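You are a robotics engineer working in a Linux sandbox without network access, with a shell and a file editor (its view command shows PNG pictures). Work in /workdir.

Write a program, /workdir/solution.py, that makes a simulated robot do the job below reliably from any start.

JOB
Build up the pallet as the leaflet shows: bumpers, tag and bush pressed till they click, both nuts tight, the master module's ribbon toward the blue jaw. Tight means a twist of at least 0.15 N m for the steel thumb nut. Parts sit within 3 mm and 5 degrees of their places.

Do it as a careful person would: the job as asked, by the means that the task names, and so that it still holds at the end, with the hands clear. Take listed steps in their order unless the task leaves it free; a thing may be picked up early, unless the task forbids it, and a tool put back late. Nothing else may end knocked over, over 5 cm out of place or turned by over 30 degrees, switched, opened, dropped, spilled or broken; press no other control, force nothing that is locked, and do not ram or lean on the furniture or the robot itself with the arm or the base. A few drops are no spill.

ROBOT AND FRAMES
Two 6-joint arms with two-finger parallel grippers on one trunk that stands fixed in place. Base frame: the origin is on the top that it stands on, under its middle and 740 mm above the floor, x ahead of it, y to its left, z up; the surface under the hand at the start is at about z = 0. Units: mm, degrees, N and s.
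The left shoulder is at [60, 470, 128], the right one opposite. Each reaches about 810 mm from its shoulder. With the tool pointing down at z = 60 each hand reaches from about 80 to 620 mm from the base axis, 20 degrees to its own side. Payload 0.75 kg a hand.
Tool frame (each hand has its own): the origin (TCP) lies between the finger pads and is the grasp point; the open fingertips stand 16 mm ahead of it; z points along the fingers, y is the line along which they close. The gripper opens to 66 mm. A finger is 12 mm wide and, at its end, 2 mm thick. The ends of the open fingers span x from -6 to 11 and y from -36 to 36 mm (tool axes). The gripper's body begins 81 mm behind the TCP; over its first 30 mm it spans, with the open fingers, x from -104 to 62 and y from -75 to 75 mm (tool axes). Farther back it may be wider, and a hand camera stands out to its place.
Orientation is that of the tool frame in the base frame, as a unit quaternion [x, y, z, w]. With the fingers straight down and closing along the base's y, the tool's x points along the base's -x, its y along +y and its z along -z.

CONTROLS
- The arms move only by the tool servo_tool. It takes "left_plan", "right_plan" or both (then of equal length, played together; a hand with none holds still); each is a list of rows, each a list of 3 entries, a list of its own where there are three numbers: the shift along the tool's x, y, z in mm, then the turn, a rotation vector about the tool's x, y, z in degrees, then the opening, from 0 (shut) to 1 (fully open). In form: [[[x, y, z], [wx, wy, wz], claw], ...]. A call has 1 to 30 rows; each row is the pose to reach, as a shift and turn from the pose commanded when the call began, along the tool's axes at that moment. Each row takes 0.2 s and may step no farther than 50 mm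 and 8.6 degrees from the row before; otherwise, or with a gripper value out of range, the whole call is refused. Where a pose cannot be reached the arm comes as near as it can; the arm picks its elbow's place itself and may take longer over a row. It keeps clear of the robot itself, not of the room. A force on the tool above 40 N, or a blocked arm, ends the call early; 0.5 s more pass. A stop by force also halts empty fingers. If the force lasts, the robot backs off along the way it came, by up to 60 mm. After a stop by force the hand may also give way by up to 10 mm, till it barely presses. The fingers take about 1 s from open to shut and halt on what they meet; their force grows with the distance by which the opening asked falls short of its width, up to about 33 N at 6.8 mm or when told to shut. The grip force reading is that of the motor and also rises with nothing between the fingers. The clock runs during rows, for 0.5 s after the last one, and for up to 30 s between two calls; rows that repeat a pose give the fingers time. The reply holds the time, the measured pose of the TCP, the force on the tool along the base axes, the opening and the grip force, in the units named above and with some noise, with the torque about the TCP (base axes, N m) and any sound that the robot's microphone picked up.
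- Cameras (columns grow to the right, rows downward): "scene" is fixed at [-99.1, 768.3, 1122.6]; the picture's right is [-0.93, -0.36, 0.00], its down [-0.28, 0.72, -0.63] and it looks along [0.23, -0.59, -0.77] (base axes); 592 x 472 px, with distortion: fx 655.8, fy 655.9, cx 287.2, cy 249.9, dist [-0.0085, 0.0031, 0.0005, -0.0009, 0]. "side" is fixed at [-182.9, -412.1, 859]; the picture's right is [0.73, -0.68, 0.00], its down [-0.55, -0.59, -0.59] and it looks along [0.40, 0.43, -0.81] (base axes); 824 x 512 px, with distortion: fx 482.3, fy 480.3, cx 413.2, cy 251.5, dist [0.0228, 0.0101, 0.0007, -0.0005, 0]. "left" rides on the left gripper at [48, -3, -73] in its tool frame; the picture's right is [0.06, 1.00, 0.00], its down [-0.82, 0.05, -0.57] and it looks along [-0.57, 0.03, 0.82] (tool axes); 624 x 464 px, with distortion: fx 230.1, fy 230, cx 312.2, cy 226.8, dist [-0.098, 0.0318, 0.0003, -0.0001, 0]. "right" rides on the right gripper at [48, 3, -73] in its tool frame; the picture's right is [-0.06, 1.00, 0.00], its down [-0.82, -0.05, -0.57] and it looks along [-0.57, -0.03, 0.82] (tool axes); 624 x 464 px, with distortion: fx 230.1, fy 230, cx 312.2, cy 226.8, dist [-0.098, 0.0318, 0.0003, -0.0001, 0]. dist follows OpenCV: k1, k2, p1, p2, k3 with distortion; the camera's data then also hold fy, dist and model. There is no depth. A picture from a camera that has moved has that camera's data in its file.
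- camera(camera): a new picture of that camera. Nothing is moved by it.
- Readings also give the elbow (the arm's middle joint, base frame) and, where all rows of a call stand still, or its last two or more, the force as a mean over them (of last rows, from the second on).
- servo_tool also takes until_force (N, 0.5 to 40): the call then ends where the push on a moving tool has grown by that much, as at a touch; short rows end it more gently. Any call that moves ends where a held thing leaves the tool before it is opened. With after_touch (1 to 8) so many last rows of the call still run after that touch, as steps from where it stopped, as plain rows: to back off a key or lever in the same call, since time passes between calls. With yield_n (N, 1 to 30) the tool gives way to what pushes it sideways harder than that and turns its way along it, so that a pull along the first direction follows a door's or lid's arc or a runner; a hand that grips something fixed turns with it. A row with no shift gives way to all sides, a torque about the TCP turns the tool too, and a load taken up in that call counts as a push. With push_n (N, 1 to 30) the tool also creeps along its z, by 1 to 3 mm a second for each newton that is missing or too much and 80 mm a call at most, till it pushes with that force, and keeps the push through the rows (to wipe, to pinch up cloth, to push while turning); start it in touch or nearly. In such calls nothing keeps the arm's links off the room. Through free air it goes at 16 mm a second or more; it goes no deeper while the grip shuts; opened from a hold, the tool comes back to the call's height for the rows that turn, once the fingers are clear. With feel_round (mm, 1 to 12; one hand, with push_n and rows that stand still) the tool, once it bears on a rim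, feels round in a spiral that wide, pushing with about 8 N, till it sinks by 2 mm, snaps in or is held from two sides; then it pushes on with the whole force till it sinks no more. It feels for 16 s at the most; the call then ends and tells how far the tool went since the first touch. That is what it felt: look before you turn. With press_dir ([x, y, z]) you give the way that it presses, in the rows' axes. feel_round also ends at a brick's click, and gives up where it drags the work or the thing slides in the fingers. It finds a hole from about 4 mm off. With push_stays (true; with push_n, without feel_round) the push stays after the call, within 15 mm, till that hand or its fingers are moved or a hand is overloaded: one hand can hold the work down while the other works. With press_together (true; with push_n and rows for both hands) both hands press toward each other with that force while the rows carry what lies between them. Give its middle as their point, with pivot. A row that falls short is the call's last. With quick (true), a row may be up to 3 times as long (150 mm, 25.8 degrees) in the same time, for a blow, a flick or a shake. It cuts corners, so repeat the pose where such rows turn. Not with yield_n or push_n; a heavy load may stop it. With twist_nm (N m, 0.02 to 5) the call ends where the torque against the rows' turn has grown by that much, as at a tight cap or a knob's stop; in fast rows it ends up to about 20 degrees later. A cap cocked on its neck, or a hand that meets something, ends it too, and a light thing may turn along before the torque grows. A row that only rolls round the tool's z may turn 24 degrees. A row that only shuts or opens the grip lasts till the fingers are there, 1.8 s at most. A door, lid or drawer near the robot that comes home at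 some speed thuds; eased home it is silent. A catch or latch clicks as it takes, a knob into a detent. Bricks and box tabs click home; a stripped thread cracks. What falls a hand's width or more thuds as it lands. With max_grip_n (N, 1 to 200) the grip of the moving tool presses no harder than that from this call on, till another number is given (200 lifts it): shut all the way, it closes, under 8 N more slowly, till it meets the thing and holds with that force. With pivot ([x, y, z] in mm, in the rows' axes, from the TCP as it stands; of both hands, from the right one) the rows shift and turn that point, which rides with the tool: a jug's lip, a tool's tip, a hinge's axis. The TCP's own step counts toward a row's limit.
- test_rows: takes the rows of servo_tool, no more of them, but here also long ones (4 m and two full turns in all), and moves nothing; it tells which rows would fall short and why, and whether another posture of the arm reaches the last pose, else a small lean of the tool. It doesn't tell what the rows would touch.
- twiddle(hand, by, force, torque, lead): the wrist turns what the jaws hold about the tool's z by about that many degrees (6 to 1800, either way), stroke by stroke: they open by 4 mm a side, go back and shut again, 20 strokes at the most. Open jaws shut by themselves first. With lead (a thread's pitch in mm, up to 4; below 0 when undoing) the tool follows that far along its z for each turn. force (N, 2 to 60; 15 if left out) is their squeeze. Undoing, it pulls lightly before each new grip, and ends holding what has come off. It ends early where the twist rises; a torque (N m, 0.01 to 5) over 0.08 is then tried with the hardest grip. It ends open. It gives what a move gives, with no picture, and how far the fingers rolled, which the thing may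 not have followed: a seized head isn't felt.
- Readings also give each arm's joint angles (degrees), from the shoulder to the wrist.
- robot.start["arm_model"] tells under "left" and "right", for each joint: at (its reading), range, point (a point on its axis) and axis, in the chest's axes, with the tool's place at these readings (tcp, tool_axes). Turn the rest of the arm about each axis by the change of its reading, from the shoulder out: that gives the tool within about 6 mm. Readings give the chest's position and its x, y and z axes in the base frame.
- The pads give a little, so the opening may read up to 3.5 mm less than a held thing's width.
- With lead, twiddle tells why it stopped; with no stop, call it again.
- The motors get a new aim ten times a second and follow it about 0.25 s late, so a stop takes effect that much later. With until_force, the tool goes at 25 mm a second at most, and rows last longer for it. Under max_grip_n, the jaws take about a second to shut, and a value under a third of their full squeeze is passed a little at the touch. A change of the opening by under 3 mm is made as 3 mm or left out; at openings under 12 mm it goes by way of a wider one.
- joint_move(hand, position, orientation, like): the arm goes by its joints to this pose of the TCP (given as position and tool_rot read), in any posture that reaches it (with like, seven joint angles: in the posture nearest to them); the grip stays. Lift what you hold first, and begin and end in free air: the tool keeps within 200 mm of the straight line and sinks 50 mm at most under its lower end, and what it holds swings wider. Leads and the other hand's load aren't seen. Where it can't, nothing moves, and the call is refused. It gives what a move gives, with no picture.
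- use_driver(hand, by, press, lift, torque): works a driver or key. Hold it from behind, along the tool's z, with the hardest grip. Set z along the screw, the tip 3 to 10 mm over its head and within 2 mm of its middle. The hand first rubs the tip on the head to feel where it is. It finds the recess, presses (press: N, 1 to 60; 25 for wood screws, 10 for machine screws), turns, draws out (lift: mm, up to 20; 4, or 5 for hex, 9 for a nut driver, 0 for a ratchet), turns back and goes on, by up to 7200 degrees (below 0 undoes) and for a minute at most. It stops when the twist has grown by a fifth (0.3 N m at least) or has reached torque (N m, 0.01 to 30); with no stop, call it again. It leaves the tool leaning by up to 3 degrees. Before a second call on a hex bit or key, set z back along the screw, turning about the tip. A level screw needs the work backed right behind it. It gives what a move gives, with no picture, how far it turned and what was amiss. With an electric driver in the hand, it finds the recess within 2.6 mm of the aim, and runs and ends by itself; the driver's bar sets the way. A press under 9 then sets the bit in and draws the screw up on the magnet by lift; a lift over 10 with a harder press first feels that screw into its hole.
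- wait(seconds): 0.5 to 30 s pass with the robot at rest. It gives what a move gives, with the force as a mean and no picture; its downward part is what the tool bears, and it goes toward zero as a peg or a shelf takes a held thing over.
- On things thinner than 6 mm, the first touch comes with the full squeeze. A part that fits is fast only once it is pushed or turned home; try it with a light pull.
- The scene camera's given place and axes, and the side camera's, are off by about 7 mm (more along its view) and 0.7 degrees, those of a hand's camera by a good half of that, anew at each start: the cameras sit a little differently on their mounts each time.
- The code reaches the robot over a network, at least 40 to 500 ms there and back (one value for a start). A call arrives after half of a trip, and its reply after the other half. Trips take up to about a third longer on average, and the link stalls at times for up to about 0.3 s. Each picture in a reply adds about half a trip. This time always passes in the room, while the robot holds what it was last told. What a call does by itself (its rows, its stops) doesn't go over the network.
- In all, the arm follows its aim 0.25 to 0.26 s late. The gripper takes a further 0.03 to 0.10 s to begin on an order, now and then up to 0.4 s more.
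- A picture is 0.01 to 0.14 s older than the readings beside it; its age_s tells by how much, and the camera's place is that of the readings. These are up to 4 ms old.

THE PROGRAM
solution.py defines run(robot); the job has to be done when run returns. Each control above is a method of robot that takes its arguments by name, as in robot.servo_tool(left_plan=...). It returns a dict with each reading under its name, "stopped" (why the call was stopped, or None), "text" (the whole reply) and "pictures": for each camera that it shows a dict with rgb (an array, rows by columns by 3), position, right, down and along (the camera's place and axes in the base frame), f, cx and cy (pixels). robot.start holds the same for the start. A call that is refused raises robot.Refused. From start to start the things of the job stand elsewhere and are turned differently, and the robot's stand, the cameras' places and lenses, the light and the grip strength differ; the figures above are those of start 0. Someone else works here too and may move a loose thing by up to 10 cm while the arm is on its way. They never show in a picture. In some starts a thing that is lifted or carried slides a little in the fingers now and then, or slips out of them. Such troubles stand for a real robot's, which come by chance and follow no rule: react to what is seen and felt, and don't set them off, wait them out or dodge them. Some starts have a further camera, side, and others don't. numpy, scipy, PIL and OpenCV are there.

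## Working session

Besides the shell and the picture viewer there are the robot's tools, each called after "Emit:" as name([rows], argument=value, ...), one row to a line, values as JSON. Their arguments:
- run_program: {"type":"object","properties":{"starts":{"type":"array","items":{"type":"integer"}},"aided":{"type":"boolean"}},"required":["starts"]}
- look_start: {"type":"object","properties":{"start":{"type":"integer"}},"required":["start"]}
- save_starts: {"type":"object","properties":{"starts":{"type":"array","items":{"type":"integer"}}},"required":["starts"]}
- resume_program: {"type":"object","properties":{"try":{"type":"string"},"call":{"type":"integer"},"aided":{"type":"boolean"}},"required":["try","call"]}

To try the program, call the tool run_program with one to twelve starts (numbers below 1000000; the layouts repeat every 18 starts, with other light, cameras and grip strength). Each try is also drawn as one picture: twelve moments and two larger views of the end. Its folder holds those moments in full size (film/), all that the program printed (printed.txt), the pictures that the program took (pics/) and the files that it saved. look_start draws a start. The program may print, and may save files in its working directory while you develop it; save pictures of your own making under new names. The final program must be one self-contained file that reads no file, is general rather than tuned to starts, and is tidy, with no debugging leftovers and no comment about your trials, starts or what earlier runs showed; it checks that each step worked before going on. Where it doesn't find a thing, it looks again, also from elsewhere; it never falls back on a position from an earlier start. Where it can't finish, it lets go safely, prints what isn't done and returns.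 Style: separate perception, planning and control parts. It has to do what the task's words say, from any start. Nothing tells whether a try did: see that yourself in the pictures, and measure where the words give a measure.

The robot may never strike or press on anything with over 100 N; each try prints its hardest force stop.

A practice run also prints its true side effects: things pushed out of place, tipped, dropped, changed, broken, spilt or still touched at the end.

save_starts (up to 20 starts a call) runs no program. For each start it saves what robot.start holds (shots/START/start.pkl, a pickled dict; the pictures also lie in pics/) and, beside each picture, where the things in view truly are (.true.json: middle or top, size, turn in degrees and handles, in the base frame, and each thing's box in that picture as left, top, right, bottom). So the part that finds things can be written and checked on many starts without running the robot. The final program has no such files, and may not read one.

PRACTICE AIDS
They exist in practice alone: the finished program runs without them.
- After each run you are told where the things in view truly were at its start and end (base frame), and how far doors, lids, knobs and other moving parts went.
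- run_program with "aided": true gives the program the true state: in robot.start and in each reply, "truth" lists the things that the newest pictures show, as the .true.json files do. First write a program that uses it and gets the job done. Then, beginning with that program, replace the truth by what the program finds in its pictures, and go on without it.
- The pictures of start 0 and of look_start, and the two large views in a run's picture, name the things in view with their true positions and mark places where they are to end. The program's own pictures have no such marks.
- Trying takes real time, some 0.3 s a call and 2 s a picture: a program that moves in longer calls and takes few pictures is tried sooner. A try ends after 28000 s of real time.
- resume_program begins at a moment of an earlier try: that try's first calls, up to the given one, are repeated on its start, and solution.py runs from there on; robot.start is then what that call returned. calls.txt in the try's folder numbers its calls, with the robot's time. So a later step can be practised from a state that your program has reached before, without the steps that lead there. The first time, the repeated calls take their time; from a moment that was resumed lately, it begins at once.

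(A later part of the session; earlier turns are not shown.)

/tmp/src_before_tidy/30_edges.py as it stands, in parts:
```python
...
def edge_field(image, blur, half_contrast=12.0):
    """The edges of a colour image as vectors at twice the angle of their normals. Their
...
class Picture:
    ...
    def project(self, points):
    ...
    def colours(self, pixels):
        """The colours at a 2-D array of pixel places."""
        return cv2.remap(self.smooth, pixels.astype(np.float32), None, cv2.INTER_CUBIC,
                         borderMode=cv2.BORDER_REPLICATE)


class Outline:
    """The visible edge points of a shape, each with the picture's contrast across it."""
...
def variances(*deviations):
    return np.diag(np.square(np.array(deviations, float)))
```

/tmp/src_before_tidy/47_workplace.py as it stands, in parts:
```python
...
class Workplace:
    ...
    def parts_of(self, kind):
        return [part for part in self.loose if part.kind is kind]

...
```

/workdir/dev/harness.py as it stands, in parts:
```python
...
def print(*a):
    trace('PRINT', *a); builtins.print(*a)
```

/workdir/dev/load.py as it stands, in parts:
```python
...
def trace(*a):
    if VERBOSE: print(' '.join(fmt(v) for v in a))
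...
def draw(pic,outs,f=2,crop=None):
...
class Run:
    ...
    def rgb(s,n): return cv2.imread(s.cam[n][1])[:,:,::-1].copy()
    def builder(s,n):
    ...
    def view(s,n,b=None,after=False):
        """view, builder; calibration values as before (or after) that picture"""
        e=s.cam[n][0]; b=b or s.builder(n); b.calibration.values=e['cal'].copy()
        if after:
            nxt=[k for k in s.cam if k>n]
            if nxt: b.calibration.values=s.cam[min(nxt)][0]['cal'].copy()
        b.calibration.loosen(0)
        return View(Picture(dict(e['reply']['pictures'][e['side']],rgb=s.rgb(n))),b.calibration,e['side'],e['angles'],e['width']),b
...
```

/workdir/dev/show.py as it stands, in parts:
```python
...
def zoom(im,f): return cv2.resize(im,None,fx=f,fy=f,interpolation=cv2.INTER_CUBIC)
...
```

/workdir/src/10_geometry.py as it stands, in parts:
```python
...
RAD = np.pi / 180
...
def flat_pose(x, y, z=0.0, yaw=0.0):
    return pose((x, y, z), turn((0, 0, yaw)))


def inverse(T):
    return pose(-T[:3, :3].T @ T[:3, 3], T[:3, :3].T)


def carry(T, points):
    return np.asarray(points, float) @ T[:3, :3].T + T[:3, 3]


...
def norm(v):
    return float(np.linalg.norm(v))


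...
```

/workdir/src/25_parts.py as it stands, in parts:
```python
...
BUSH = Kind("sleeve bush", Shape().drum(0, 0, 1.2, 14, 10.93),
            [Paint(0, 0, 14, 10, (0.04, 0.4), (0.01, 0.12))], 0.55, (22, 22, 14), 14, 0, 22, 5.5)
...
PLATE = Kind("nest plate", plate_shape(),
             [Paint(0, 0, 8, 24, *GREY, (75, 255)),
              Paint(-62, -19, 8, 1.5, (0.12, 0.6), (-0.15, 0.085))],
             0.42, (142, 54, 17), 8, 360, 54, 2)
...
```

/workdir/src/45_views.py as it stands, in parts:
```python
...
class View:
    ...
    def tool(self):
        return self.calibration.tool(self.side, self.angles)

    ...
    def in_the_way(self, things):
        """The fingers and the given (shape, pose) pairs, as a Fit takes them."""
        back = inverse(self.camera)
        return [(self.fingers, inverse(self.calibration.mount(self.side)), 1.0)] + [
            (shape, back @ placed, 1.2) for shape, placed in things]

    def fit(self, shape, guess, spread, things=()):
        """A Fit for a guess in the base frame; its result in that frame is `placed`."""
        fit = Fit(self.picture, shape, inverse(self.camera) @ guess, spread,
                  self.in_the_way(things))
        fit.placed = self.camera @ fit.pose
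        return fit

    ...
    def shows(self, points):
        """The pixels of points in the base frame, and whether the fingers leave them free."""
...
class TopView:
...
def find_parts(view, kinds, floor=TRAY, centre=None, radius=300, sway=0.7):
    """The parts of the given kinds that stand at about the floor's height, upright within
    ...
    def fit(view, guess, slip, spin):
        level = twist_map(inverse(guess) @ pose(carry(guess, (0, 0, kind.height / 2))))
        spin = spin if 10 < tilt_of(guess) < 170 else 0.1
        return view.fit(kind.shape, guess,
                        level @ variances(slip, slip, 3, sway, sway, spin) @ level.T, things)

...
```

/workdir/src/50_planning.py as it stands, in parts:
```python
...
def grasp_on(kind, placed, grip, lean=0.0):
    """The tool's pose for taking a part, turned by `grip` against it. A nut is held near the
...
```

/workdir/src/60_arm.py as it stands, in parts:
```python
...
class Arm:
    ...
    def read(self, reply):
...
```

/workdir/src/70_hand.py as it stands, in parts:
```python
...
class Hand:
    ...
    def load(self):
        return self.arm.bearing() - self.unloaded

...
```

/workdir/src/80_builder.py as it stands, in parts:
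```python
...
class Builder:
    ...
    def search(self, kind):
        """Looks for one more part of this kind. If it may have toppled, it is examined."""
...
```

View /tmp/a.png

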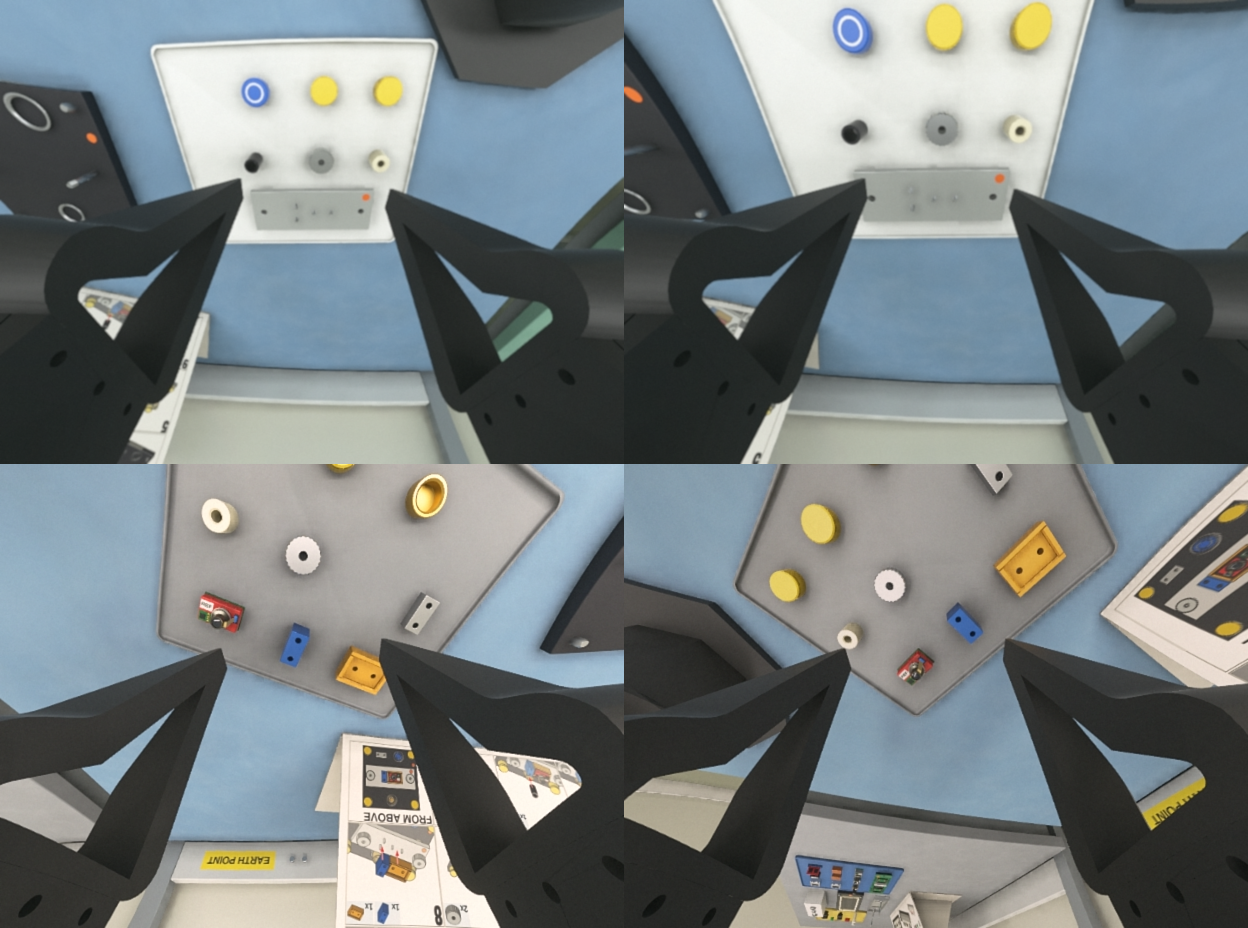

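```bash
cd /workdir; cat > /tmp/t1.py <<'E'
exec(open('/workdir/dev/load.py').read())
R=Run('044_start210'); v,b=R.view(39)
ps=find_parts(v,[PLATE])
o=Outline(v.picture,PLATE.shape,inverse(v.camera)@ps[0].pose,v.in_the_way([]),3); print(o.count)
c=o.pixels.mean(0)
a=draw(v.picture,[o],2,(max(c[0]-162,0),max(c[1]-116,0),max(c[0]-162,0)+324,max(c[1]-116,0)+232))
R=Run('044_start208'); ims=[a]
p=R.builder(393).workplace.parts_of(BUSH)[0]
for n in (389,395):
    v,b=R.view(n)
    f=v.fit(BUSH.shape,p.pose,variances(2,2,2,.5,.5,.1)); print(n,f.support,f.count)
    o=Outline(v.picture,BUSH.shape,f.pose,v.in_the_way([]),3)
    c=o.pixels.mean(0); ims.append(draw(v.picture,[o],4,(max(c[0]-81,0),max(c[1]-58,0),max(c[0]-81,0)+162,max(c[1]-58,0)+116)))
ims.append(zoom(R.rgb(298)[140:256,230:392],4))
W=np.zeros((464*2,648*2,3),np.uint8)
for i,im in enumerate(ims):
    im=im[:464,:648]; W[(i//2)*464:(i//2)*464+im.shape[0],(i%2)*648:(i%2)*648+im.shape[1]]=im
cv2.imwrite('/tmp/b.png',W[:,:,::-1])
E
OMP_NUM_THREADS=1 timeout 200 python3 /tmp/t1.py; sed -n 176,196p runs/044_start208/trace.txt | cut -c1-200
```

```text
185
389 0.610277622218707 59
395 0.4724693681959781 83
243   low [-0.1 0.4 4.9 0.1] 5.25 -6.66 
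244   low [-0.1 0.2 4.8 0.1] 4.29 -5.80 
245   low [-0.1 0.3 4.8 0.0] 7.20 -4.44 
246   low [-0.1 0.3 4.8 0.0] 7.13 -4.55 
251 still 0.72 0.87
251   low [-0.1 -0.0 4.5 -0.1] 0.00 3.15 
252   low [-0.1 -0.0 4.5 -0.1] 2.51 5.65 
253   low [0.5 1.0 4.6 -0.1] 4.84 8.01 
254   low [0.5 0.9 4.6 -0.1] 4.32 9.07 
255   low [0.5 0.9 4.6 -0.0] 4.97 10.39 
256   low [0.5 0.9 4.6 -0.1] 4.53 11.43 
257   low [0.6 0.8 4.7 -0.1] 6.03 12.76 
258   low [0.5 0.8 4.7 0.1] 4.86 13.25 
259   low [0.5 0.9 4.7 0.1] 6.39 14.34 
260   low [0.5 0.9 4.7 0.1] 5.45 14.64 
261   low [0.5 0.9 4.7 0.1] 6.00 15.41 
268 still 0.69 0.87
268   low [0.0 -0.1 6.1 -0.2] -0.00 4.60 
269   low [-0.5 0.2 4.7 -0.0] 3.19 5.74 
270   low [-0.5 0.2 4.6 -0.0] 5.14 7.56 
271   low [-0.6 0.2 4.6 -0.1] 8.75 8.47 
```

View /tmp/b.png

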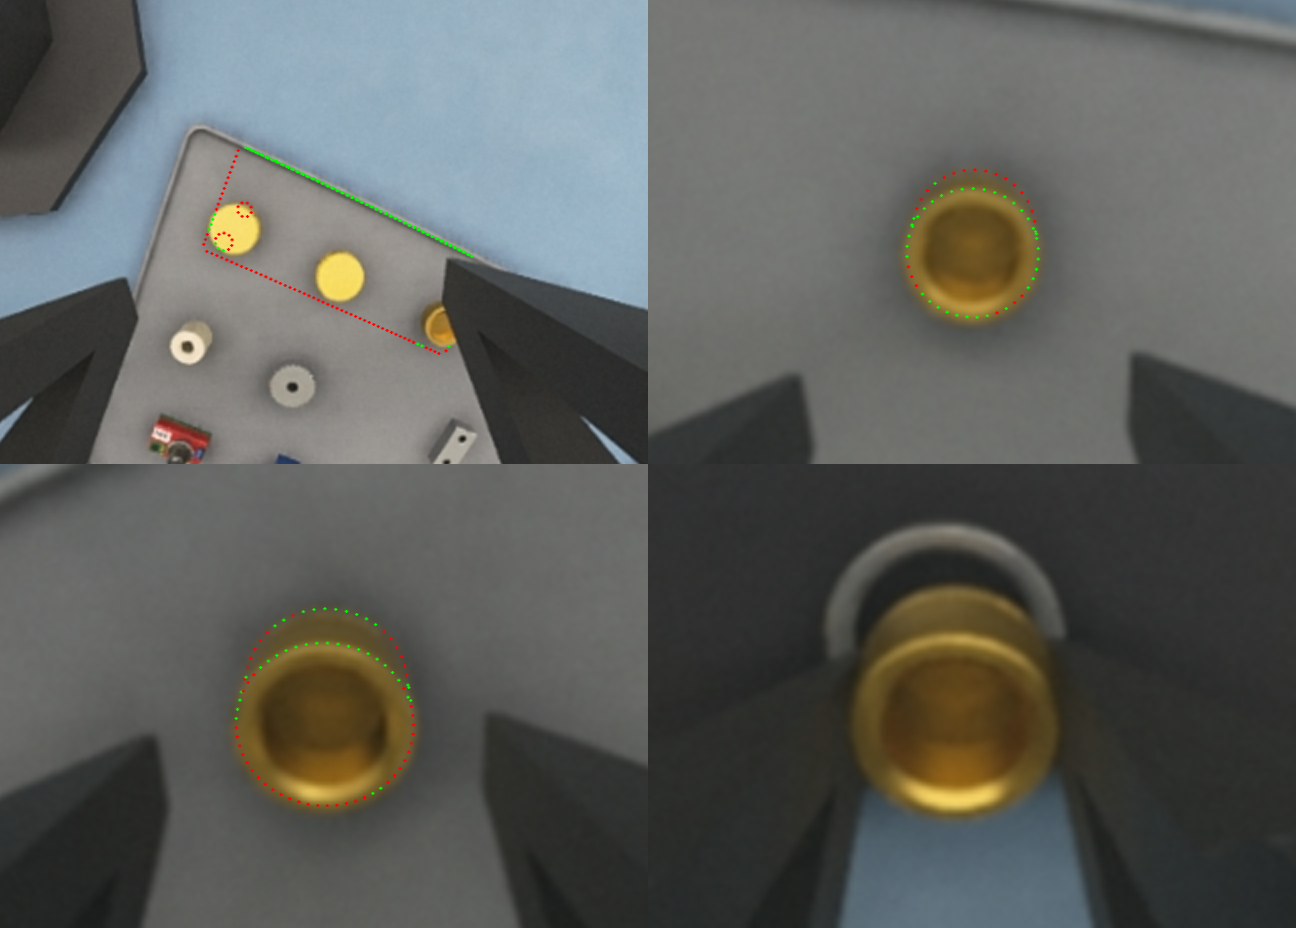

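```bash
cd /workdir; sed -n 155,176p runs/044_start208/trace.txt | cut -c1-200; cat src/50_planning.py | sed -n 95,281p
```

```text
214 STATE
214 ===== right sleeve bush at (0, 58) [200.4 -165.5 3.4] 18.80
219 again sleeve bush 0.61 60 [0.8 -1.7 -2.1 0.1 -0.2 0.0]
221 again sleeve bush 0.52 83 [0.7 -0.1 -0.4 0.1 0.5 0.0]
222   low [-0.4 0.5 2.7 0.0] 0.00 4.71 
223   low [-0.2 -0.9 1.2 -0.1] -0.04 5.65 
224   low [-0.1 -0.9 -1.1 -0.3] 5.59 5.19 
225 closed 20.80 [-0.4 0.7 0.4 -0.2 -0.2 0.2]
229 held (0.66 0.87) 79 [-1.2 -0.2 4.6 -0.6 -1.2 -0.0]
232 still 0.74 0.87
232   low [-0.2 0.4 12.5 0.2] 0.00 -19.58 
233   low [-0.4 -0.2 9.9 0.2] 0.28 -19.69 
234   low [-0.1 0.4 9.1 0.2] 1.65 -17.98 
235   low [-0.5 -0.1 5.9 0.1] -0.45 -18.69 
236   low [-0.4 0.1 4.7 -0.1] 1.88 -17.39 
237   low [-0.2 0.5 4.8 -0.3] 1.85 -14.78 
238   low [0.3 1.0 4.6 -0.1] 5.06 -12.47 
239   low [0.2 1.0 4.6 -0.1] 4.07 -11.44 
240   low [-0.1 0.6 4.8 -0.1] 4.44 -9.73 
241   low [-0.1 0.6 4.8 0.3] 4.65 -8.45 
242   low [-0.1 0.4 4.8 0.3] 5.78 -7.30 
243   low [-0.1 0.4 4.9 0.1] 5.25 -6.66 
        if roll > 166 or slack < least_slack:
            return NEVER
        body = carry(tool, self.BODY)
        forearm = np.linspace(carry(tool, chain.wrist), chain.shoulder, 20)
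        mast = min(MAST.clearance(body).min(), MAST.clearance(forearm).min() - 25)
        if mast < 2:
            return NEVER
        behind = body - self.workplace.pallet[:3, 3]
        gaps = [mast - 9, chain.span(tool[:3, 3]) - 138 - 50 * np.sin(min(roll, 90) * RAD),
                (self.workplace.LEAFLET_GAP + 0.3 * body[:, 2] - behind[:, 0]
                 + np.maximum(np.abs(behind[:, 1]) - 260, 0)).min()]
        gaps += [-10 for other, there in self.workplace.refused if other == side
                 and norm(there[:2, 3] - tool[:2, 3]) < 25
                 and abs(yaw_of(there @ inverse(tool))) < 20]
        return (2 * sum(max(10 - gap, 0) for gap in gaps) + 0.3 * max(roll - 150, 0)
                + 0.3 * max(40 - slack, 0) + 0.01 * (600 - slack))

    def crowding(self, tool, opening, things):
        """A cost for how near the open fingers come to other things."""
        gap = clearance(carry(tool, finger_points(opening)), things + [(MAST, pose())], 170)
        return 2 * max(6 - gap, 0) + 10 * max(1 - gap, 0)

    def grasp_costs(self, side, kind, placed, grip, gap, things, least_slack=0.0):
        """The cost of holding a part at a pose, for each turn that leaves it the same."""
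        costs = []
        for angle in equal_turns(kind):
            tool = grasp_on(kind, placed @ flat_pose(0, 0, 0, angle), grip)
            cost = self.strain(side, tool, least_slack)
            if cost < NEVER:
                cost += self.crowding(tool, min(kind.width + gap, FULL_OPENING), things)
            costs.append(cost)
        return np.array(costs)

    def seat_costs(self, side, step, grip):
        """As above at a seat, where the camera should stand over the pallet's middle."""
        kind, seat = step.kind, self.workplace.seat(step)
        costs = self.grasp_costs(side, kind, seat, grip, RELEASE_GAP,
                                 self.workplace.mounted_things(step, step.host), 10)
        entry = pose((0, 0, step.entry - seat[2, 3])) @ grasp_on(kind, seat, grip)
        costs += NEVER * (self.chains[side].slack(entry) < 10)
        x, y = step.seat[:2, 3]
        askew = np.abs(wrap(equal_turns(kind) + grip - np.arctan2(y, x) / RAD))
        return costs + askew * (0.08 if np.hypot(x, y) > 30 else 0.0)

    def pick_costs(self, side, part, grip):
        return self.grasp_costs(side, part.kind, part.pose, grip, PICK_GAP,
                                self.workplace.things(part))

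    def ways(self, kind):
        return [(side, grip) for side in self.chains
                for grip in ((0, 180) if kind.period == 360 else (0,))]

    def next_transfer(self, steps):
        """The easiest transfer that does one of the steps, or else prepares it; or None."""
        parts = sorted(self.workplace.parts_of(steps[0].kind), key=lambda part: -part.support)
        standing = [part for part in parts if not part.askew]
        transfer = self.plain_transfer(steps, standing) if standing else None
        return transfer or next(filter(None, map(self.leaning_transfer, parts)), None)

    def plain_transfer(self, steps, parts):
        """The easiest transfer of one of these parts with an upright tool, or None."""
        kind = steps[0].kind
        turns, direct = equal_turns(kind), []
        picks = {(part, way): self.pick_costs(way[0], part, way[1]) + 10 * (1 - part.support)
                 for part in parts for way in self.ways(kind)}
        seats = {(step, way): self.seat_costs(way[0], step, way[1])
                 for step in steps for way in self.ways(kind)}
        for (part, way), pick in picks.items():
            if self.workplace.over_pallet(part.position):
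                pick = pick + NEVER         # it may sit askew there; the table squares it
            for step in steps:
                swing = (yaw_of(self.workplace.seat(step)) + turns[None]
                         - yaw_of(part.pose) - turns[:, None])
                costs = pick[:, None] + seats[step, way][None] + 0.015 * np.abs(wrap(swing))
                first, second = np.unravel_index(costs.argmin(), costs.shape)
                direct.append(Transfer(costs.min(), way[0], part, way[1], turns[first], step,
                                       turns[second]))
        best = min(direct, key=lambda transfer: transfer.cost)
        if best.cost < 60:
            return best
        onward = {way: min(seats[step, way].min() for step in steps) for way in self.ways(kind)}
        relay = self.relay(kind, picks, onward)
        best = relay if relay and relay.cost + 25 < best.cost else best
        return best if best.cost < NEVER else None

    def stance(self, step):
        """The hand that best gets at a mounted part, and how it is turned against the seat."""
        costs = {side: self.seat_costs(side, step, 0) for side in self.chains}
        side = min(costs, key=lambda side: costs[side].min())
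        return side, equal_turns(step.kind)[costs[side].argmin()]

    def relay(self, kind, picks, onward):
        """The easiest transfer to a bare spot from which a hand can go on to a seat."""
        things, turns, best = self.workplace.things(), equal_turns(kind), None
        for spot, tightness in self.bare_spots(kind):
            there = {(side, grip): self.grasp_costs(side, kind, spot, grip, PICK_GAP, things)
                     for side, grip in onward}
            rest = tightness + min(there[way].min() + onward[way] for way in onward)
            for (part, way), pick in picks.items():
                cost = pick.min() + there[way].min() + rest
                if best is None or cost < best.cost:
                    best = Transfer(cost, way[0], part, way[1], turns[pick.argmin()],
                                    spot=spot @ flat_pose(0, 0, 0, turns[there[way].argmin()]))
        return best

    def leaning_cost(self, side, tool, part):
        """The cost of holding a part with a tool that may lean."""
        cost = self.strain(side, tool, 10)
        if cost < NEVER:
            body, things = carry(tool, self.BODY), self.workplace.things(part)
            room = min(clearance(body, things), body[:, 2].min() - TRAY_RIM)
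            cost += NEVER * (room < 3) + 2 * max(12 - room, 0)
            cost += self.crowding(tool, part.kind.width + PICK_GAP, things)
        return cost

    def leaning_transfer(self, part):
        """The easiest transfer with a leaning tool to a free place, or None. A toppled part
        is taken leaning one way and set down leaning the other way."""
        kind, options, tilt = part.kind, [], tilt_of(part.pose) * part.toppled
        next_rest = max([0] + [fall for fall in kind.falls if fall < tilt - 10])
        spins = [0] if 10 < tilt < 170 else equal_turns(kind)
        leans, places = self.RIGHTING, self.workplace.free_places(part)
        if not part.toppled:
            leans = self.LEANING
            places += [(spot[:3, 3], yaw_of(spot) + angle) for spot, tightness
                       in self.bare_spots(kind, part) if tightness < 20
                       for angle in range(0, 360, 180 if kind.period else 60)]
        for side, (grip, lean, back) in itertools.product(self.chains, leans):
            picks = [Transfer(0, side, part, grip, spin, lean=lean) for spin in spins]
            pick = self.easiest([(self.leaning_cost(side, pick.grasp, part), pick, pick.grasp)
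                                 for pick in picks])
            if pick is None:
                continue
            left = max(tilt - lean - back, 0)
            cost = (pick.cost + 0.3 * (abs(lean) + left) + 60 * (left > 25)
                    + 200 * (left > next_rest + 25))
            for place, bearing in places:
                spot = kind.lying(*place, bearing, left)
                tool = spot @ inverse(pick.source) @ pick.grasp
                transfer = Transfer(0, side, part, grip, pick.source_turn, spot=spot, lean=lean)
                options.append((cost + self.leaning_cost(side, tool, part), transfer, tool))
        return self.easiest(options)

    def easiest(self, options):
        """Of (cost, transfer, tool pose) triples, the cheapest transfer that can be done."""
        for cost, transfer, tool in sorted(options, key=lambda option: option[0]):
            if cost < NEVER and self.chains[transfer.side].reaches(tool):
                transfer.cost = cost
                return transfer
        return None

    def outlooks(self, place):
        """A hand, and poses from which its camera sees a place aslant from three sides."""
        height = self.workplace.top_along(place, place, 80) + 58
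        options = []
        for side, first in itertools.product(self.chains, range(0, 60, 20)):
            pairs = [[flat_pose(*place[:2], height, yaw + flip) @ pose((-20, 0, 0)) @ DOWN
                      for flip in (0, 180)] for yaw in (first - 60, first, first + 60)]
            tools = [min(pair, key=lambda tool: self.strain(side, tool)) for pair in pairs]
            options.append((sum(self.strain(side, tool) for tool in tools), side, tools))
        _, side, tools = min(options, key=lambda option: option[0])
        return side, [tool for tool in tools if self.strain(side, tool) < 60]

    def bare_spots(self, kind, leaving=None):
        """Poses on the bare table within both hands' reach, each with a cost for tightness."""
        x, y = np.meshgrid(np.arange(110, 420, 8.0), np.arange(-120, 121, 8.0))
        places = np.c_[x.ravel(), y.ravel()]
        slack = np.array([min(chain.slack(hand_pose((*place, 45), 0))
                              for chain in self.chains.values()) for place in places])
        places, slack = places[slack > 5], slack[slack > 5]
        wide = min(kind.width + PICK_GAP, FULL_OPENING) / 2 + 4
        outline = np.array([(i * kind.length / 2, j * kind.breadth / 2, 0)
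                            for i in np.linspace(-1, 1, 9) for j in (-1, 0, 1)]
                           + [(i, j * wide, 0) for i in (-6, 6) for j in (-1, 1)])
        spots = []
        for yaw in range(0, kind.period or 1, 15):
            if kind.period:
                covered = places[:, None] + carry(flat_pose(0, 0, 0, yaw), outline)[:, :2]
                room = self.workplace.room_at(covered, leaving).min(1)
            else:
                room = self.workplace.room_at(places, leaving) - wide
            tightness = 2 * np.maximum(16 - room, 0) + NEVER * (room < 4)
            rank = (tightness + 0.3 * np.maximum(40 - slack, 0)
                    + np.maximum(165 - np.linalg.norm(places, axis=1), 0))
            spots += [(flat_pose(*places[k], 0, yaw), tightness[k])
                      for k in np.argsort(rank)[:3 if kind.period else 8] if rank[k] < NEVER]
        return spots
```

```bash
cd /workdir; cat > /tmp/t2.py <<'E'
import glob,re,collections,numpy as np
ag=collections.defaultdict(list); held=collections.defaultdict(list); falses=[]
for d in sorted(glob.glob('runs/03[5-9]_*')+glob.glob('runs/04[0-4]_*')):
    try: L=open(d+'/trace.txt').read().splitlines()
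    except: continue
    kind=None
    for l in L:
        m=re.match(r'(\d+) again (\D+) ([\d.]+) (\d+)',l)
        if m: kind=m[2]; ag[kind].append(float(m[3]))
        m=re.match(r'(\d+) held \(([\d.]+) ([\d.]+)\) (\d+) \[(.*)\]',l)
        if m:
            t=np.array(m[5].split(),float); held[kind].append((d[5:],int(m[1]),float(m[2]),float(m[3]),t))
        m=re.match(r'(\d+) loose (.*)',l)
        if m:
            c=collections.Counter(re.findall(r'\((.{6}) \[',m[2][1:]))
            exp={'bumper':4,'pillar':2,'mb nut':2}
            odd={k:c[k] for k in ['bumper','pillar','mb nut','target','ta tag','e bush',' plate',' block','insert','module','sleeve'] if c[k]!=exp.get(k,1)}
            if odd: print(d,odd)
for k,v in ag.items():
    v=np.array(v); v=v[v>0.3]; print(k,len(v),np.percentile(v,[0,5,25,50]).round(2))
for k,v in held.items():
    z=np.array([x[4][2] for x in v]); print(k,len(v),'z',np.percentile(z,[0,10,50,90,100]).round(1),'close',np.percentile([x[2] for x in v],[5,25,50]).round(2))
for x in held['sleeve bush']:
    if abs(x[4][2])>1.3: print(x)
E
python3 /tmp/t2.py; cat src/20_models.py | sed -n 1,50p; grep -n "def drum" -A22 src/10_geometry.py; grep -n "def edge_points" -A45 src/10_geometry.py
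```

```text
runs/038_start52 {'mb nut': 3, 'ta tag': 0}
runs/038_start56 {'insert': 0}
runs/044_start210 {'bumper': 2, 'e bush': 0, ' plate': 2}
nest plate 122 [0.5  0.55 0.64 0.71]
corner bumper 360 [0.63 0.71 0.78 0.82]
switch target 79 [0.54 0.71 0.82 0.86]
data tag 78 [0.78 0.82 0.86 0.88]
sleeve bush 119 [0.37 0.59 0.72 0.76]
spacer pillar 169 [0.42 0.53 0.65 0.78]
steel thumb nut 169 [0.31 0.44 0.53 0.58]
nest insert 107 [0.76 0.79 0.85 0.88]
jaw block 102 [0.76 0.79 0.84 0.88]
master module 115 [0.55 0.62 0.68 0.71]
lens sleeve 84 [0.63 0.67 0.72 0.76]
nest plate 57 z [-1.5 -0.2  0.4  1.4  1.6] close [0.75 0.78 0.81]
corner bumper 178 z [-2.2 -0.3  0.8  1.9  2.6] close [0.73 0.79 0.82]
switch target 39 z [-0.4  0.   1.1  1.8  2.4] close [0.81 0.85 0.87]
data tag 39 z [-0.7 -0.1  0.5  1.2  2.3] close [0.78 0.81 0.83]
sleeve bush 59 z [-0.9 -0.1  0.7  1.9  4.6] close [0.7  0.86 0.88]
spacer pillar 84 z [-1.1 -0.3  0.4  1.6  2.3] close [0.6  0.7  0.74]
steel thumb nut 88 z [-9.  -1.   1.2  2.6  4. ] close [0.44 0.5  0.55]
nest insert 53 z [-3.6 -0.4  0.7  2.   2.6] close [0.69 0.75 0.79]
jaw block 51 z [-5.2 -0.7  0.   1.2  2.3] close [0.67 0.74 0.8 ]
master module 56 z [-2.7 -1.7 -0.2  1.   2.6] close [0.56 0.61 0.63]
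lens sleeve 42 z [-0.7  0.1  0.7  1.6  1.9] close [0.61 0.66 0.7 ]
('038_start47', 249, 0.84, 0.85, array([-1. , -0. ,  1.6,  0.1,  2.6, -0. ]))
('038_start47', 272, 0.91, 0.9, array([ 0.7,  0.1,  1.5,  0.3, -0.8,  0. ]))
('038_start50', 273, 0.92, 0.92, array([ 1.1, -0. ,  1.9, -0.4, -1.6, -0. ]))
('040_start48', 223, 0.91, 0.91, array([ 0.5,  0. ,  1.6,  0.3, -0.8,  0. ]))
('040_start59', 255, 0.7, 0.56, array([-1.2, -0.1,  1.4, -0.5, -0.5, -0. ]))
('040_start60', 277, 0.84, 0.85, array([-0.1, -0.1,  1.4,  0. ,  2.9, -0. ]))
('040_start61', 277, 0.91, 0.91, array([ 0.6,  0. ,  1.6, -0.1, -0.7,  0. ]))
('040_start68', 271, 0.88, 0.88, array([ 0.9,  0. ,  2.4, -0. , -1.2, -0. ]))
('041_start70', 249, 0.87, 0.87, array([-0.7,  0. ,  2.4, -0. , -1.1, -0. ]))
('041_start75', 292, 0.91, 0.91, array([-0.2,  0. ,  1.6, -0.5, -0.8, -0. ]))
('041_start77', 228, 0.83, 0.83, array([ 0.6,  0.1,  1.4,  0.1, -0.6, -0. ]))
('041_start78', 283, 0.89, 0.89, array([-0.8,  0. ,  2.3, -0.3, -0.6,  0. ]))
('041_start80', 267, 0.88, 0.87, array([-0.3,  0.1,  1.9, -0. , -1.4, -0. ]))
('044_start208', 229, 0.66, 0.87, array([-1.2, -0.2,  4.6, -0.6, -1.2, -0. ]))
('044_start208', 379, 0.6, 0.63, array([-1. , -0. ,  4.2, -0.1, -1.3, -0. ]))


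# ======================================================================================
# What is known beforehand: the gripper, the pallet and the parts (mm)
# ======================================================================================

DOWN = pose(rotation=np.diag([-1.0, 1.0, -1.0]))
FULL_OPENING = 66.0
TIP_Z = 16.0        # the fingertips along the tool's z
TIP_X = 3.4         # the middle of their ends along the tool's x


def hand_pose(position, yaw, lean=(0, 0, 0)):
    """The tool pointing down, then leant about the base's axes. At yaw 0 its camera looks
    ahead."""
    return pose(position, turn(lean) @ turn((0, 0, yaw))) @ DOWN


def gripper_shape(opening):
    shape = Shape()
    for side in (1, -1):
        def at(x, y, z):
            return x, side * (opening / 2 + y), z
        shape.line(at(8.35, 2.02, 16), at(15.55, 17.79, -20))
        shape.line(at(8.35, -0.08, 16), at(-1.44, -0.08, 16))
        shape.line(at(-1.44, -0.08, 16), at(-21.62, 5.6, -39))
        shape.hull([at(x, y, 16) for x in (8.35, -1.44) for y in (0, 2)]
                   + [at(x, y, -45) for x in (20.5, -23.8) for y in (6.2, 28.7)])
        shape.hull([at(x, y, -31) for x in (18.5, -20) for y in (4.8, 24)]
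                   + [at(x, y, z) for x in (26.5, -35) for y in (6, 42) for z in (-38, -100)])
    return shape


TRAY = 3.0          # between the table's top and the floor of a tray
TRAY_RIM = 14.0
DECK = 14.0         # the pallet's top
MAST = Shape().drum(0, 0, 0, 58, 53).drum(0, 0, 58, 900, 36)      # the robot's trunk


def pallet_shape():
    shape = Shape().block(0, 0, 2, DECK - 0.8, 159.6, 159.6)
    for i in (1, -1):
        for j in (1, -1):
            shape.drum(66 * i, 66 * j, DECK, 22, 4, "").circle(66 * i, 66 * j, 23, 2.9)
        shape.drum(58 * i, 0, DECK, 43, 3, "").drum(58 * i, 0, 43, 48.5, 3, "side")
        shape.circle(58 * i, 0, 49.3, 2.7)
    for x in (17, 35):
        shape.drum(x, -58, DECK, 21.5, 2, "").circle(x, -58, 23, 1.15)
    shape.drum(-26, -58, DECK, 17.9, 15.3, "top").drum(0, 58, DECK, 17.9, 14.35, "top")
    return shape.circle(-70, -38, DECK + 0.1, 4.5)
128:    def drum(self, x, y, bottom, top, radius, edges="top side foot"):
129-        self.drums.append((x, y, bottom, top, radius))
130-        if "top" in edges:
131-            self.circle(x, y, top, radius)
132-        if "foot" in edges:
133-            self.circle(x, y, bottom, radius)
134-        if "side" in edges:
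135-            self.flanks.append((x, y, bottom, top, radius))
136-        return self
137-
138-    def block(self, x, y, bottom, top, length, width, edges="top side foot"):
139-        plan = [(x + i * length / 2, y + j * width / 2) for i in (-1, 1) for j in (-1, 1)]
140-        self.hull([(a, b, z) for a, b in plan for z in (bottom, top)])
141-        if "top" in edges:
142-            self.rectangle(x, y, top, length, width)
143-        if "foot" in edges:
144-            self.rectangle(x, y, bottom, length, width)
145-        if "side" in edges:
146-            for a, b in plan:
147-                self.line((a, b, bottom), (a, b, top))
148-        return self
149-
150-    def add(self, other, placed):
162:    def edge_points(self, eye, pitch):
163-        """Points on the edges, `pitch` radians apart as seen from `eye`, with their tangents
164-        and the number of their edge."""
165-        lines = list(self.lines)
166-        for x, y, bottom, top, radius in self.flanks:
167-            reach = np.hypot(eye[0] - x, eye[1] - y)
168-            if reach > 1.2 * radius:
169-                bearing, spread = np.arctan2(eye[1] - y, eye[0] - x), np.arccos(radius / reach)
170-                for angle in (bearing - spread, bearing + spread):
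171-                    a, b = x + radius * np.cos(angle), y + radius * np.sin(angle)
172-                    lines.append((np.array([a, b, bottom]), np.array([a, b, top])))
173-        points, tangents = [], []
174-        for a, b in lines:
175-            sight = (a + b) / 2 - eye
176-            count = int(norm(np.cross(b - a, sight)) / (sight @ sight) / pitch)
177-            share = np.arange(1, count) / max(count, 1)
178-            points.append(a + share[:, None] * (b - a))
179-            tangents.append(np.tile((b - a) / norm(b - a), (len(share), 1)))
180-        for x, y, z, radius in self.circles:
181-            count = max(8, int(2 * np.pi * radius / norm(eye - (x, y, z)) / pitch))
182-            angle = np.arange(count) * 2 * np.pi / count
183-            spokes = np.c_[np.cos(angle), np.sin(angle), np.zeros(count)]
184-            points.append(spokes * radius + (x, y, z))
185-            tangents.append(np.cross((0, 0, 1), spokes))
186-        numbers = np.repeat(np.arange(len(points)), [len(p) for p in points])
187-        return np.vstack(points), np.vstack(tangents), numbers
188-
189-    def hides(self, points, eye, margin):
190-        """Whether the solids, grown by `margin`, lie between each point and the eye."""
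191-        ray = eye - points
192-        ray = np.where(np.abs(ray) < 1e-9, 1e-9, ray)
193-        hidden = np.zeros(len(points), bool)
194-        for x, y, bottom, top, radius in self.drums:
195-            offset = points[:, :2] - (x, y)
196-            a, b = (ray[:, :2] ** 2).sum(1), (offset * ray[:, :2]).sum(1)
197-            square = b * b - a * ((offset ** 2).sum(1) - (radius + margin) ** 2)
198-            root = np.sqrt(np.maximum(square, 0))
199-            ends = (np.array([[bottom - margin], [top + margin]]) - points[:, 2]) / ray[:, 2]
200-            enter = np.maximum.reduce([(-b - root) / a, ends.min(0), np.zeros(len(a))])
201-            leave = np.minimum.reduce([(-b + root) / a, ends.max(0), np.ones(len(a))])
202-            hidden |= enter < leave
203-        for planes in self.hulls:
204-            rate = ray @ planes[:, :3].T
205-            rate = np.where(np.abs(rate) < 1e-9, 1e-9, rate)
206-            meet = (margin - planes[:, 3] - points @ planes[:, :3].T) / rate
207-            enter = np.where(rate < 0, meet, 0).max(1).clip(0, None)
```

```bash
cd /workdir; grep -n "class Shape" -A14 src/10_geometry.py; cat > /tmp/t3.py <<'E'
exec(open('/workdir/dev/load.py').read())
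import re
# cache the bush frames: (view, guess, spread, things, tag)
out=[]
for d in sorted(glob.glob('runs/038_*')+glob.glob('runs/04[014]_*')):
    try: R=Run(d[5:])
    except Exception as e: print(d,e); continue
    src=None; kind=None
    for n,l in R.lines:
        m=re.search(r'===== \w+ sleeve bush.*\[(.*)\]',l)
        if m: src=np.array(m[1].split(),float); k=0
        m=re.match(r'\d+ again (\D+) ([\d.]+)',l)
        if m: kind=m[1]
        if m and kind=='sleeve bush' and src is not None and n in R.cam:
            v,b=R.view(n); v.calibration=copy.deepcopy(b.calibration)
            out.append(dict(run=d[5:],n=n,what='again',view=v,guess=flat_pose(*src,0),was=float(m[2])))
        if re.match(r'\d+ held',l) and kind=='sleeve bush' and n in R.cam:
            v,b=R.view(n); v.calibration=copy.deepcopy(b.calibration)
            g=v.tool@inverse(grasp_on(BUSH,np.eye(4),0))
            out.append(dict(run=d[5:],n=n,what='held',view=v,guess=g,was=l))
for o in out:
    p=o['view'].picture; p.edges=p.smooth=None
pickle.dump(out,open('/tmp/bush.pkl','wb')); print(len(out))
E
OMP_NUM_THREADS=1 timeout 550 python3 /tmp/t3.py
```

```text
100:class Shape:
101-    """A rigid thing: the edges that a camera can see of it and the solids that hide things.
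102-    Its edges count from about the given contrast on."""
103-
104-    def __init__(self, contrast=9.0):
105-        self.contrast = contrast
106-        self.lines, self.circles, self.flanks = [], [], []
107-        self.drums, self.hulls = [], []
108-
109-    def line(self, a, b):
110-        self.lines.append((np.array(a, float), np.array(b, float)))
111-        return self
112-
113-    def circle(self, x, y, z, radius):
114-        self.circles.append((x, y, z, radius))
134
```

```bash
cd /workdir; cat > /tmp/t4.py <<'E'
exec(open('/workdir/dev/load.py').read())
out=pickle.load(open('/tmp/bush.pkl','rb'))
for o in out:
    p=o['view'].picture; p.smooth=cv2.GaussianBlur(p.rgb.astype(np.float32),(0,0),0.6); p.edges=edge_field(p.smooth,0.7)
# radial contrast profile on the top plane for well-fitted frames
rs=np.arange(5,13,0.2); prof={'again':[],'held':[]}
ims=[]
for o in out:
    v=o['view']; f=v.fit(BUSH.shape,o['guess'],variances(2,2,1.5,.7,.7,.1) if o['what']=='again' else variances(.9,.4,.9,.8,2.5,.1))
    o['pose']=f.placed; o['s']=f.support
    a=np.arange(0,360,10)*RAD
    pts=np.array([[(r*np.cos(t),r*np.sin(t),14) for r in rs] for t in a]).reshape(-1,3)
    px,free=v.shows(carry(f.placed,pts)); col=v.picture.colours(px.reshape(len(a),len(rs),2))
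    g=np.linalg.norm(np.gradient(col,axis=1),axis=2)
    if f.support>0.7: prof[o['what']].append(np.median(g,0))
    if o['what']=='held' and len(ims)<23 or (o['run'],o['n'])==('044_start208',229):
        c=v.picture.project(carry(inverse(v.camera)@f.placed,np.array([[0,0,10.]])))[0].astype(int)
        ims.append(zoom(v.picture.rgb[c[1]-36:c[1]+36,c[0]-36:c[0]+36],3))
for k in prof: print(k,len(prof[k]),dict(zip(rs.round(1),np.mean(prof[k],0).round(1).tolist())))
ims=ims[:24]; W=np.vstack([np.hstack(ims[i:i+6]) for i in range(0,24,6)])
cv2.imwrite('/tmp/b.png',W[:,:,::-1])
E
OMP_NUM_THREADS=1 timeout 550 python3 /tmp/t4.py | sed 's/np.float64//g'
```

```text
again 64 {(5.0): 1.399999976158142, (5.2): 1.399999976158142, (5.4): 1.399999976158142, (5.6): 1.2999999523162842, (5.8): 1.2000000476837158, (6.0): 1.100000023841858, (6.2): 1.100000023841858, (6.4): 1.100000023841858, (6.6): 1.2000000476837158, (6.8): 1.399999976158142, (7.0): 1.899999976158142, (7.2): 3.200000047683716, (7.4): 5.300000190734863, (7.6): 6.800000190734863, (7.8): 7.400000095367432, (8.0): 6.699999809265137, (8.2): 5.300000190734863, (8.4): 4.699999809265137, (8.6): 4.400000095367432, (8.8): 5.300000190734863, (9.0): 6.699999809265137, (9.2): 6.699999809265137, (9.4): 5.400000095367432, (9.6): 3.9000000953674316, (9.8): 3.299999952316284, (10.0): 3.799999952316284, (10.2): 5.0, (10.4): 6.400000095367432, (10.6): 7.800000190734863, (10.8): 9.100000381469727, (11.0): 9.399999618530273, (11.2): 8.600000381469727, (11.4): 7.300000190734863, (11.6): 5.800000190734863, (11.8): 4.599999904632568, (12.0): 3.5999999046325684, (12.2): 2.799999952316284, (12.4): 2.299999952316284, (12.6): 1.899999976158142, (12.8): 1.7000000476837158}
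held 54 {(5.0): 1.399999976158142, (5.2): 1.399999976158142, (5.4): 1.2999999523162842, (5.6): 1.2000000476837158, (5.8): 1.2000000476837158, (6.0): 1.2000000476837158, (6.2): 1.2999999523162842, (6.4): 1.399999976158142, (6.6): 1.5, (6.8): 1.600000023841858, (7.0): 2.0, (7.2): 3.0, (7.4): 4.599999904632568, (7.6): 6.099999904632568, (7.8): 6.199999809265137, (8.0): 4.699999809265137, (8.2): 3.5, (8.4): 2.5, (8.6): 2.5, (8.8): 3.9000000953674316, (9.0): 4.699999809265137, (9.2): 4.5, (9.4): 4.0, (9.6): 3.4000000953674316, (9.8): 3.200000047683716, (10.0): 4.199999809265137, (10.2): 5.599999904632568, (10.4): 7.199999809265137, (10.6): 10.100000381469727, (10.8): 12.300000190734863, (11.0): 12.699999809265137, (11.2): 11.5, (11.4): 8.100000381469727, (11.6): 5.0, (11.8): 3.5, (12.0): 2.5, (12.2): 1.7999999523162842, (12.4): 1.399999976158142, (12.6): 1.100000023841858, (12.8): 1.0}
```

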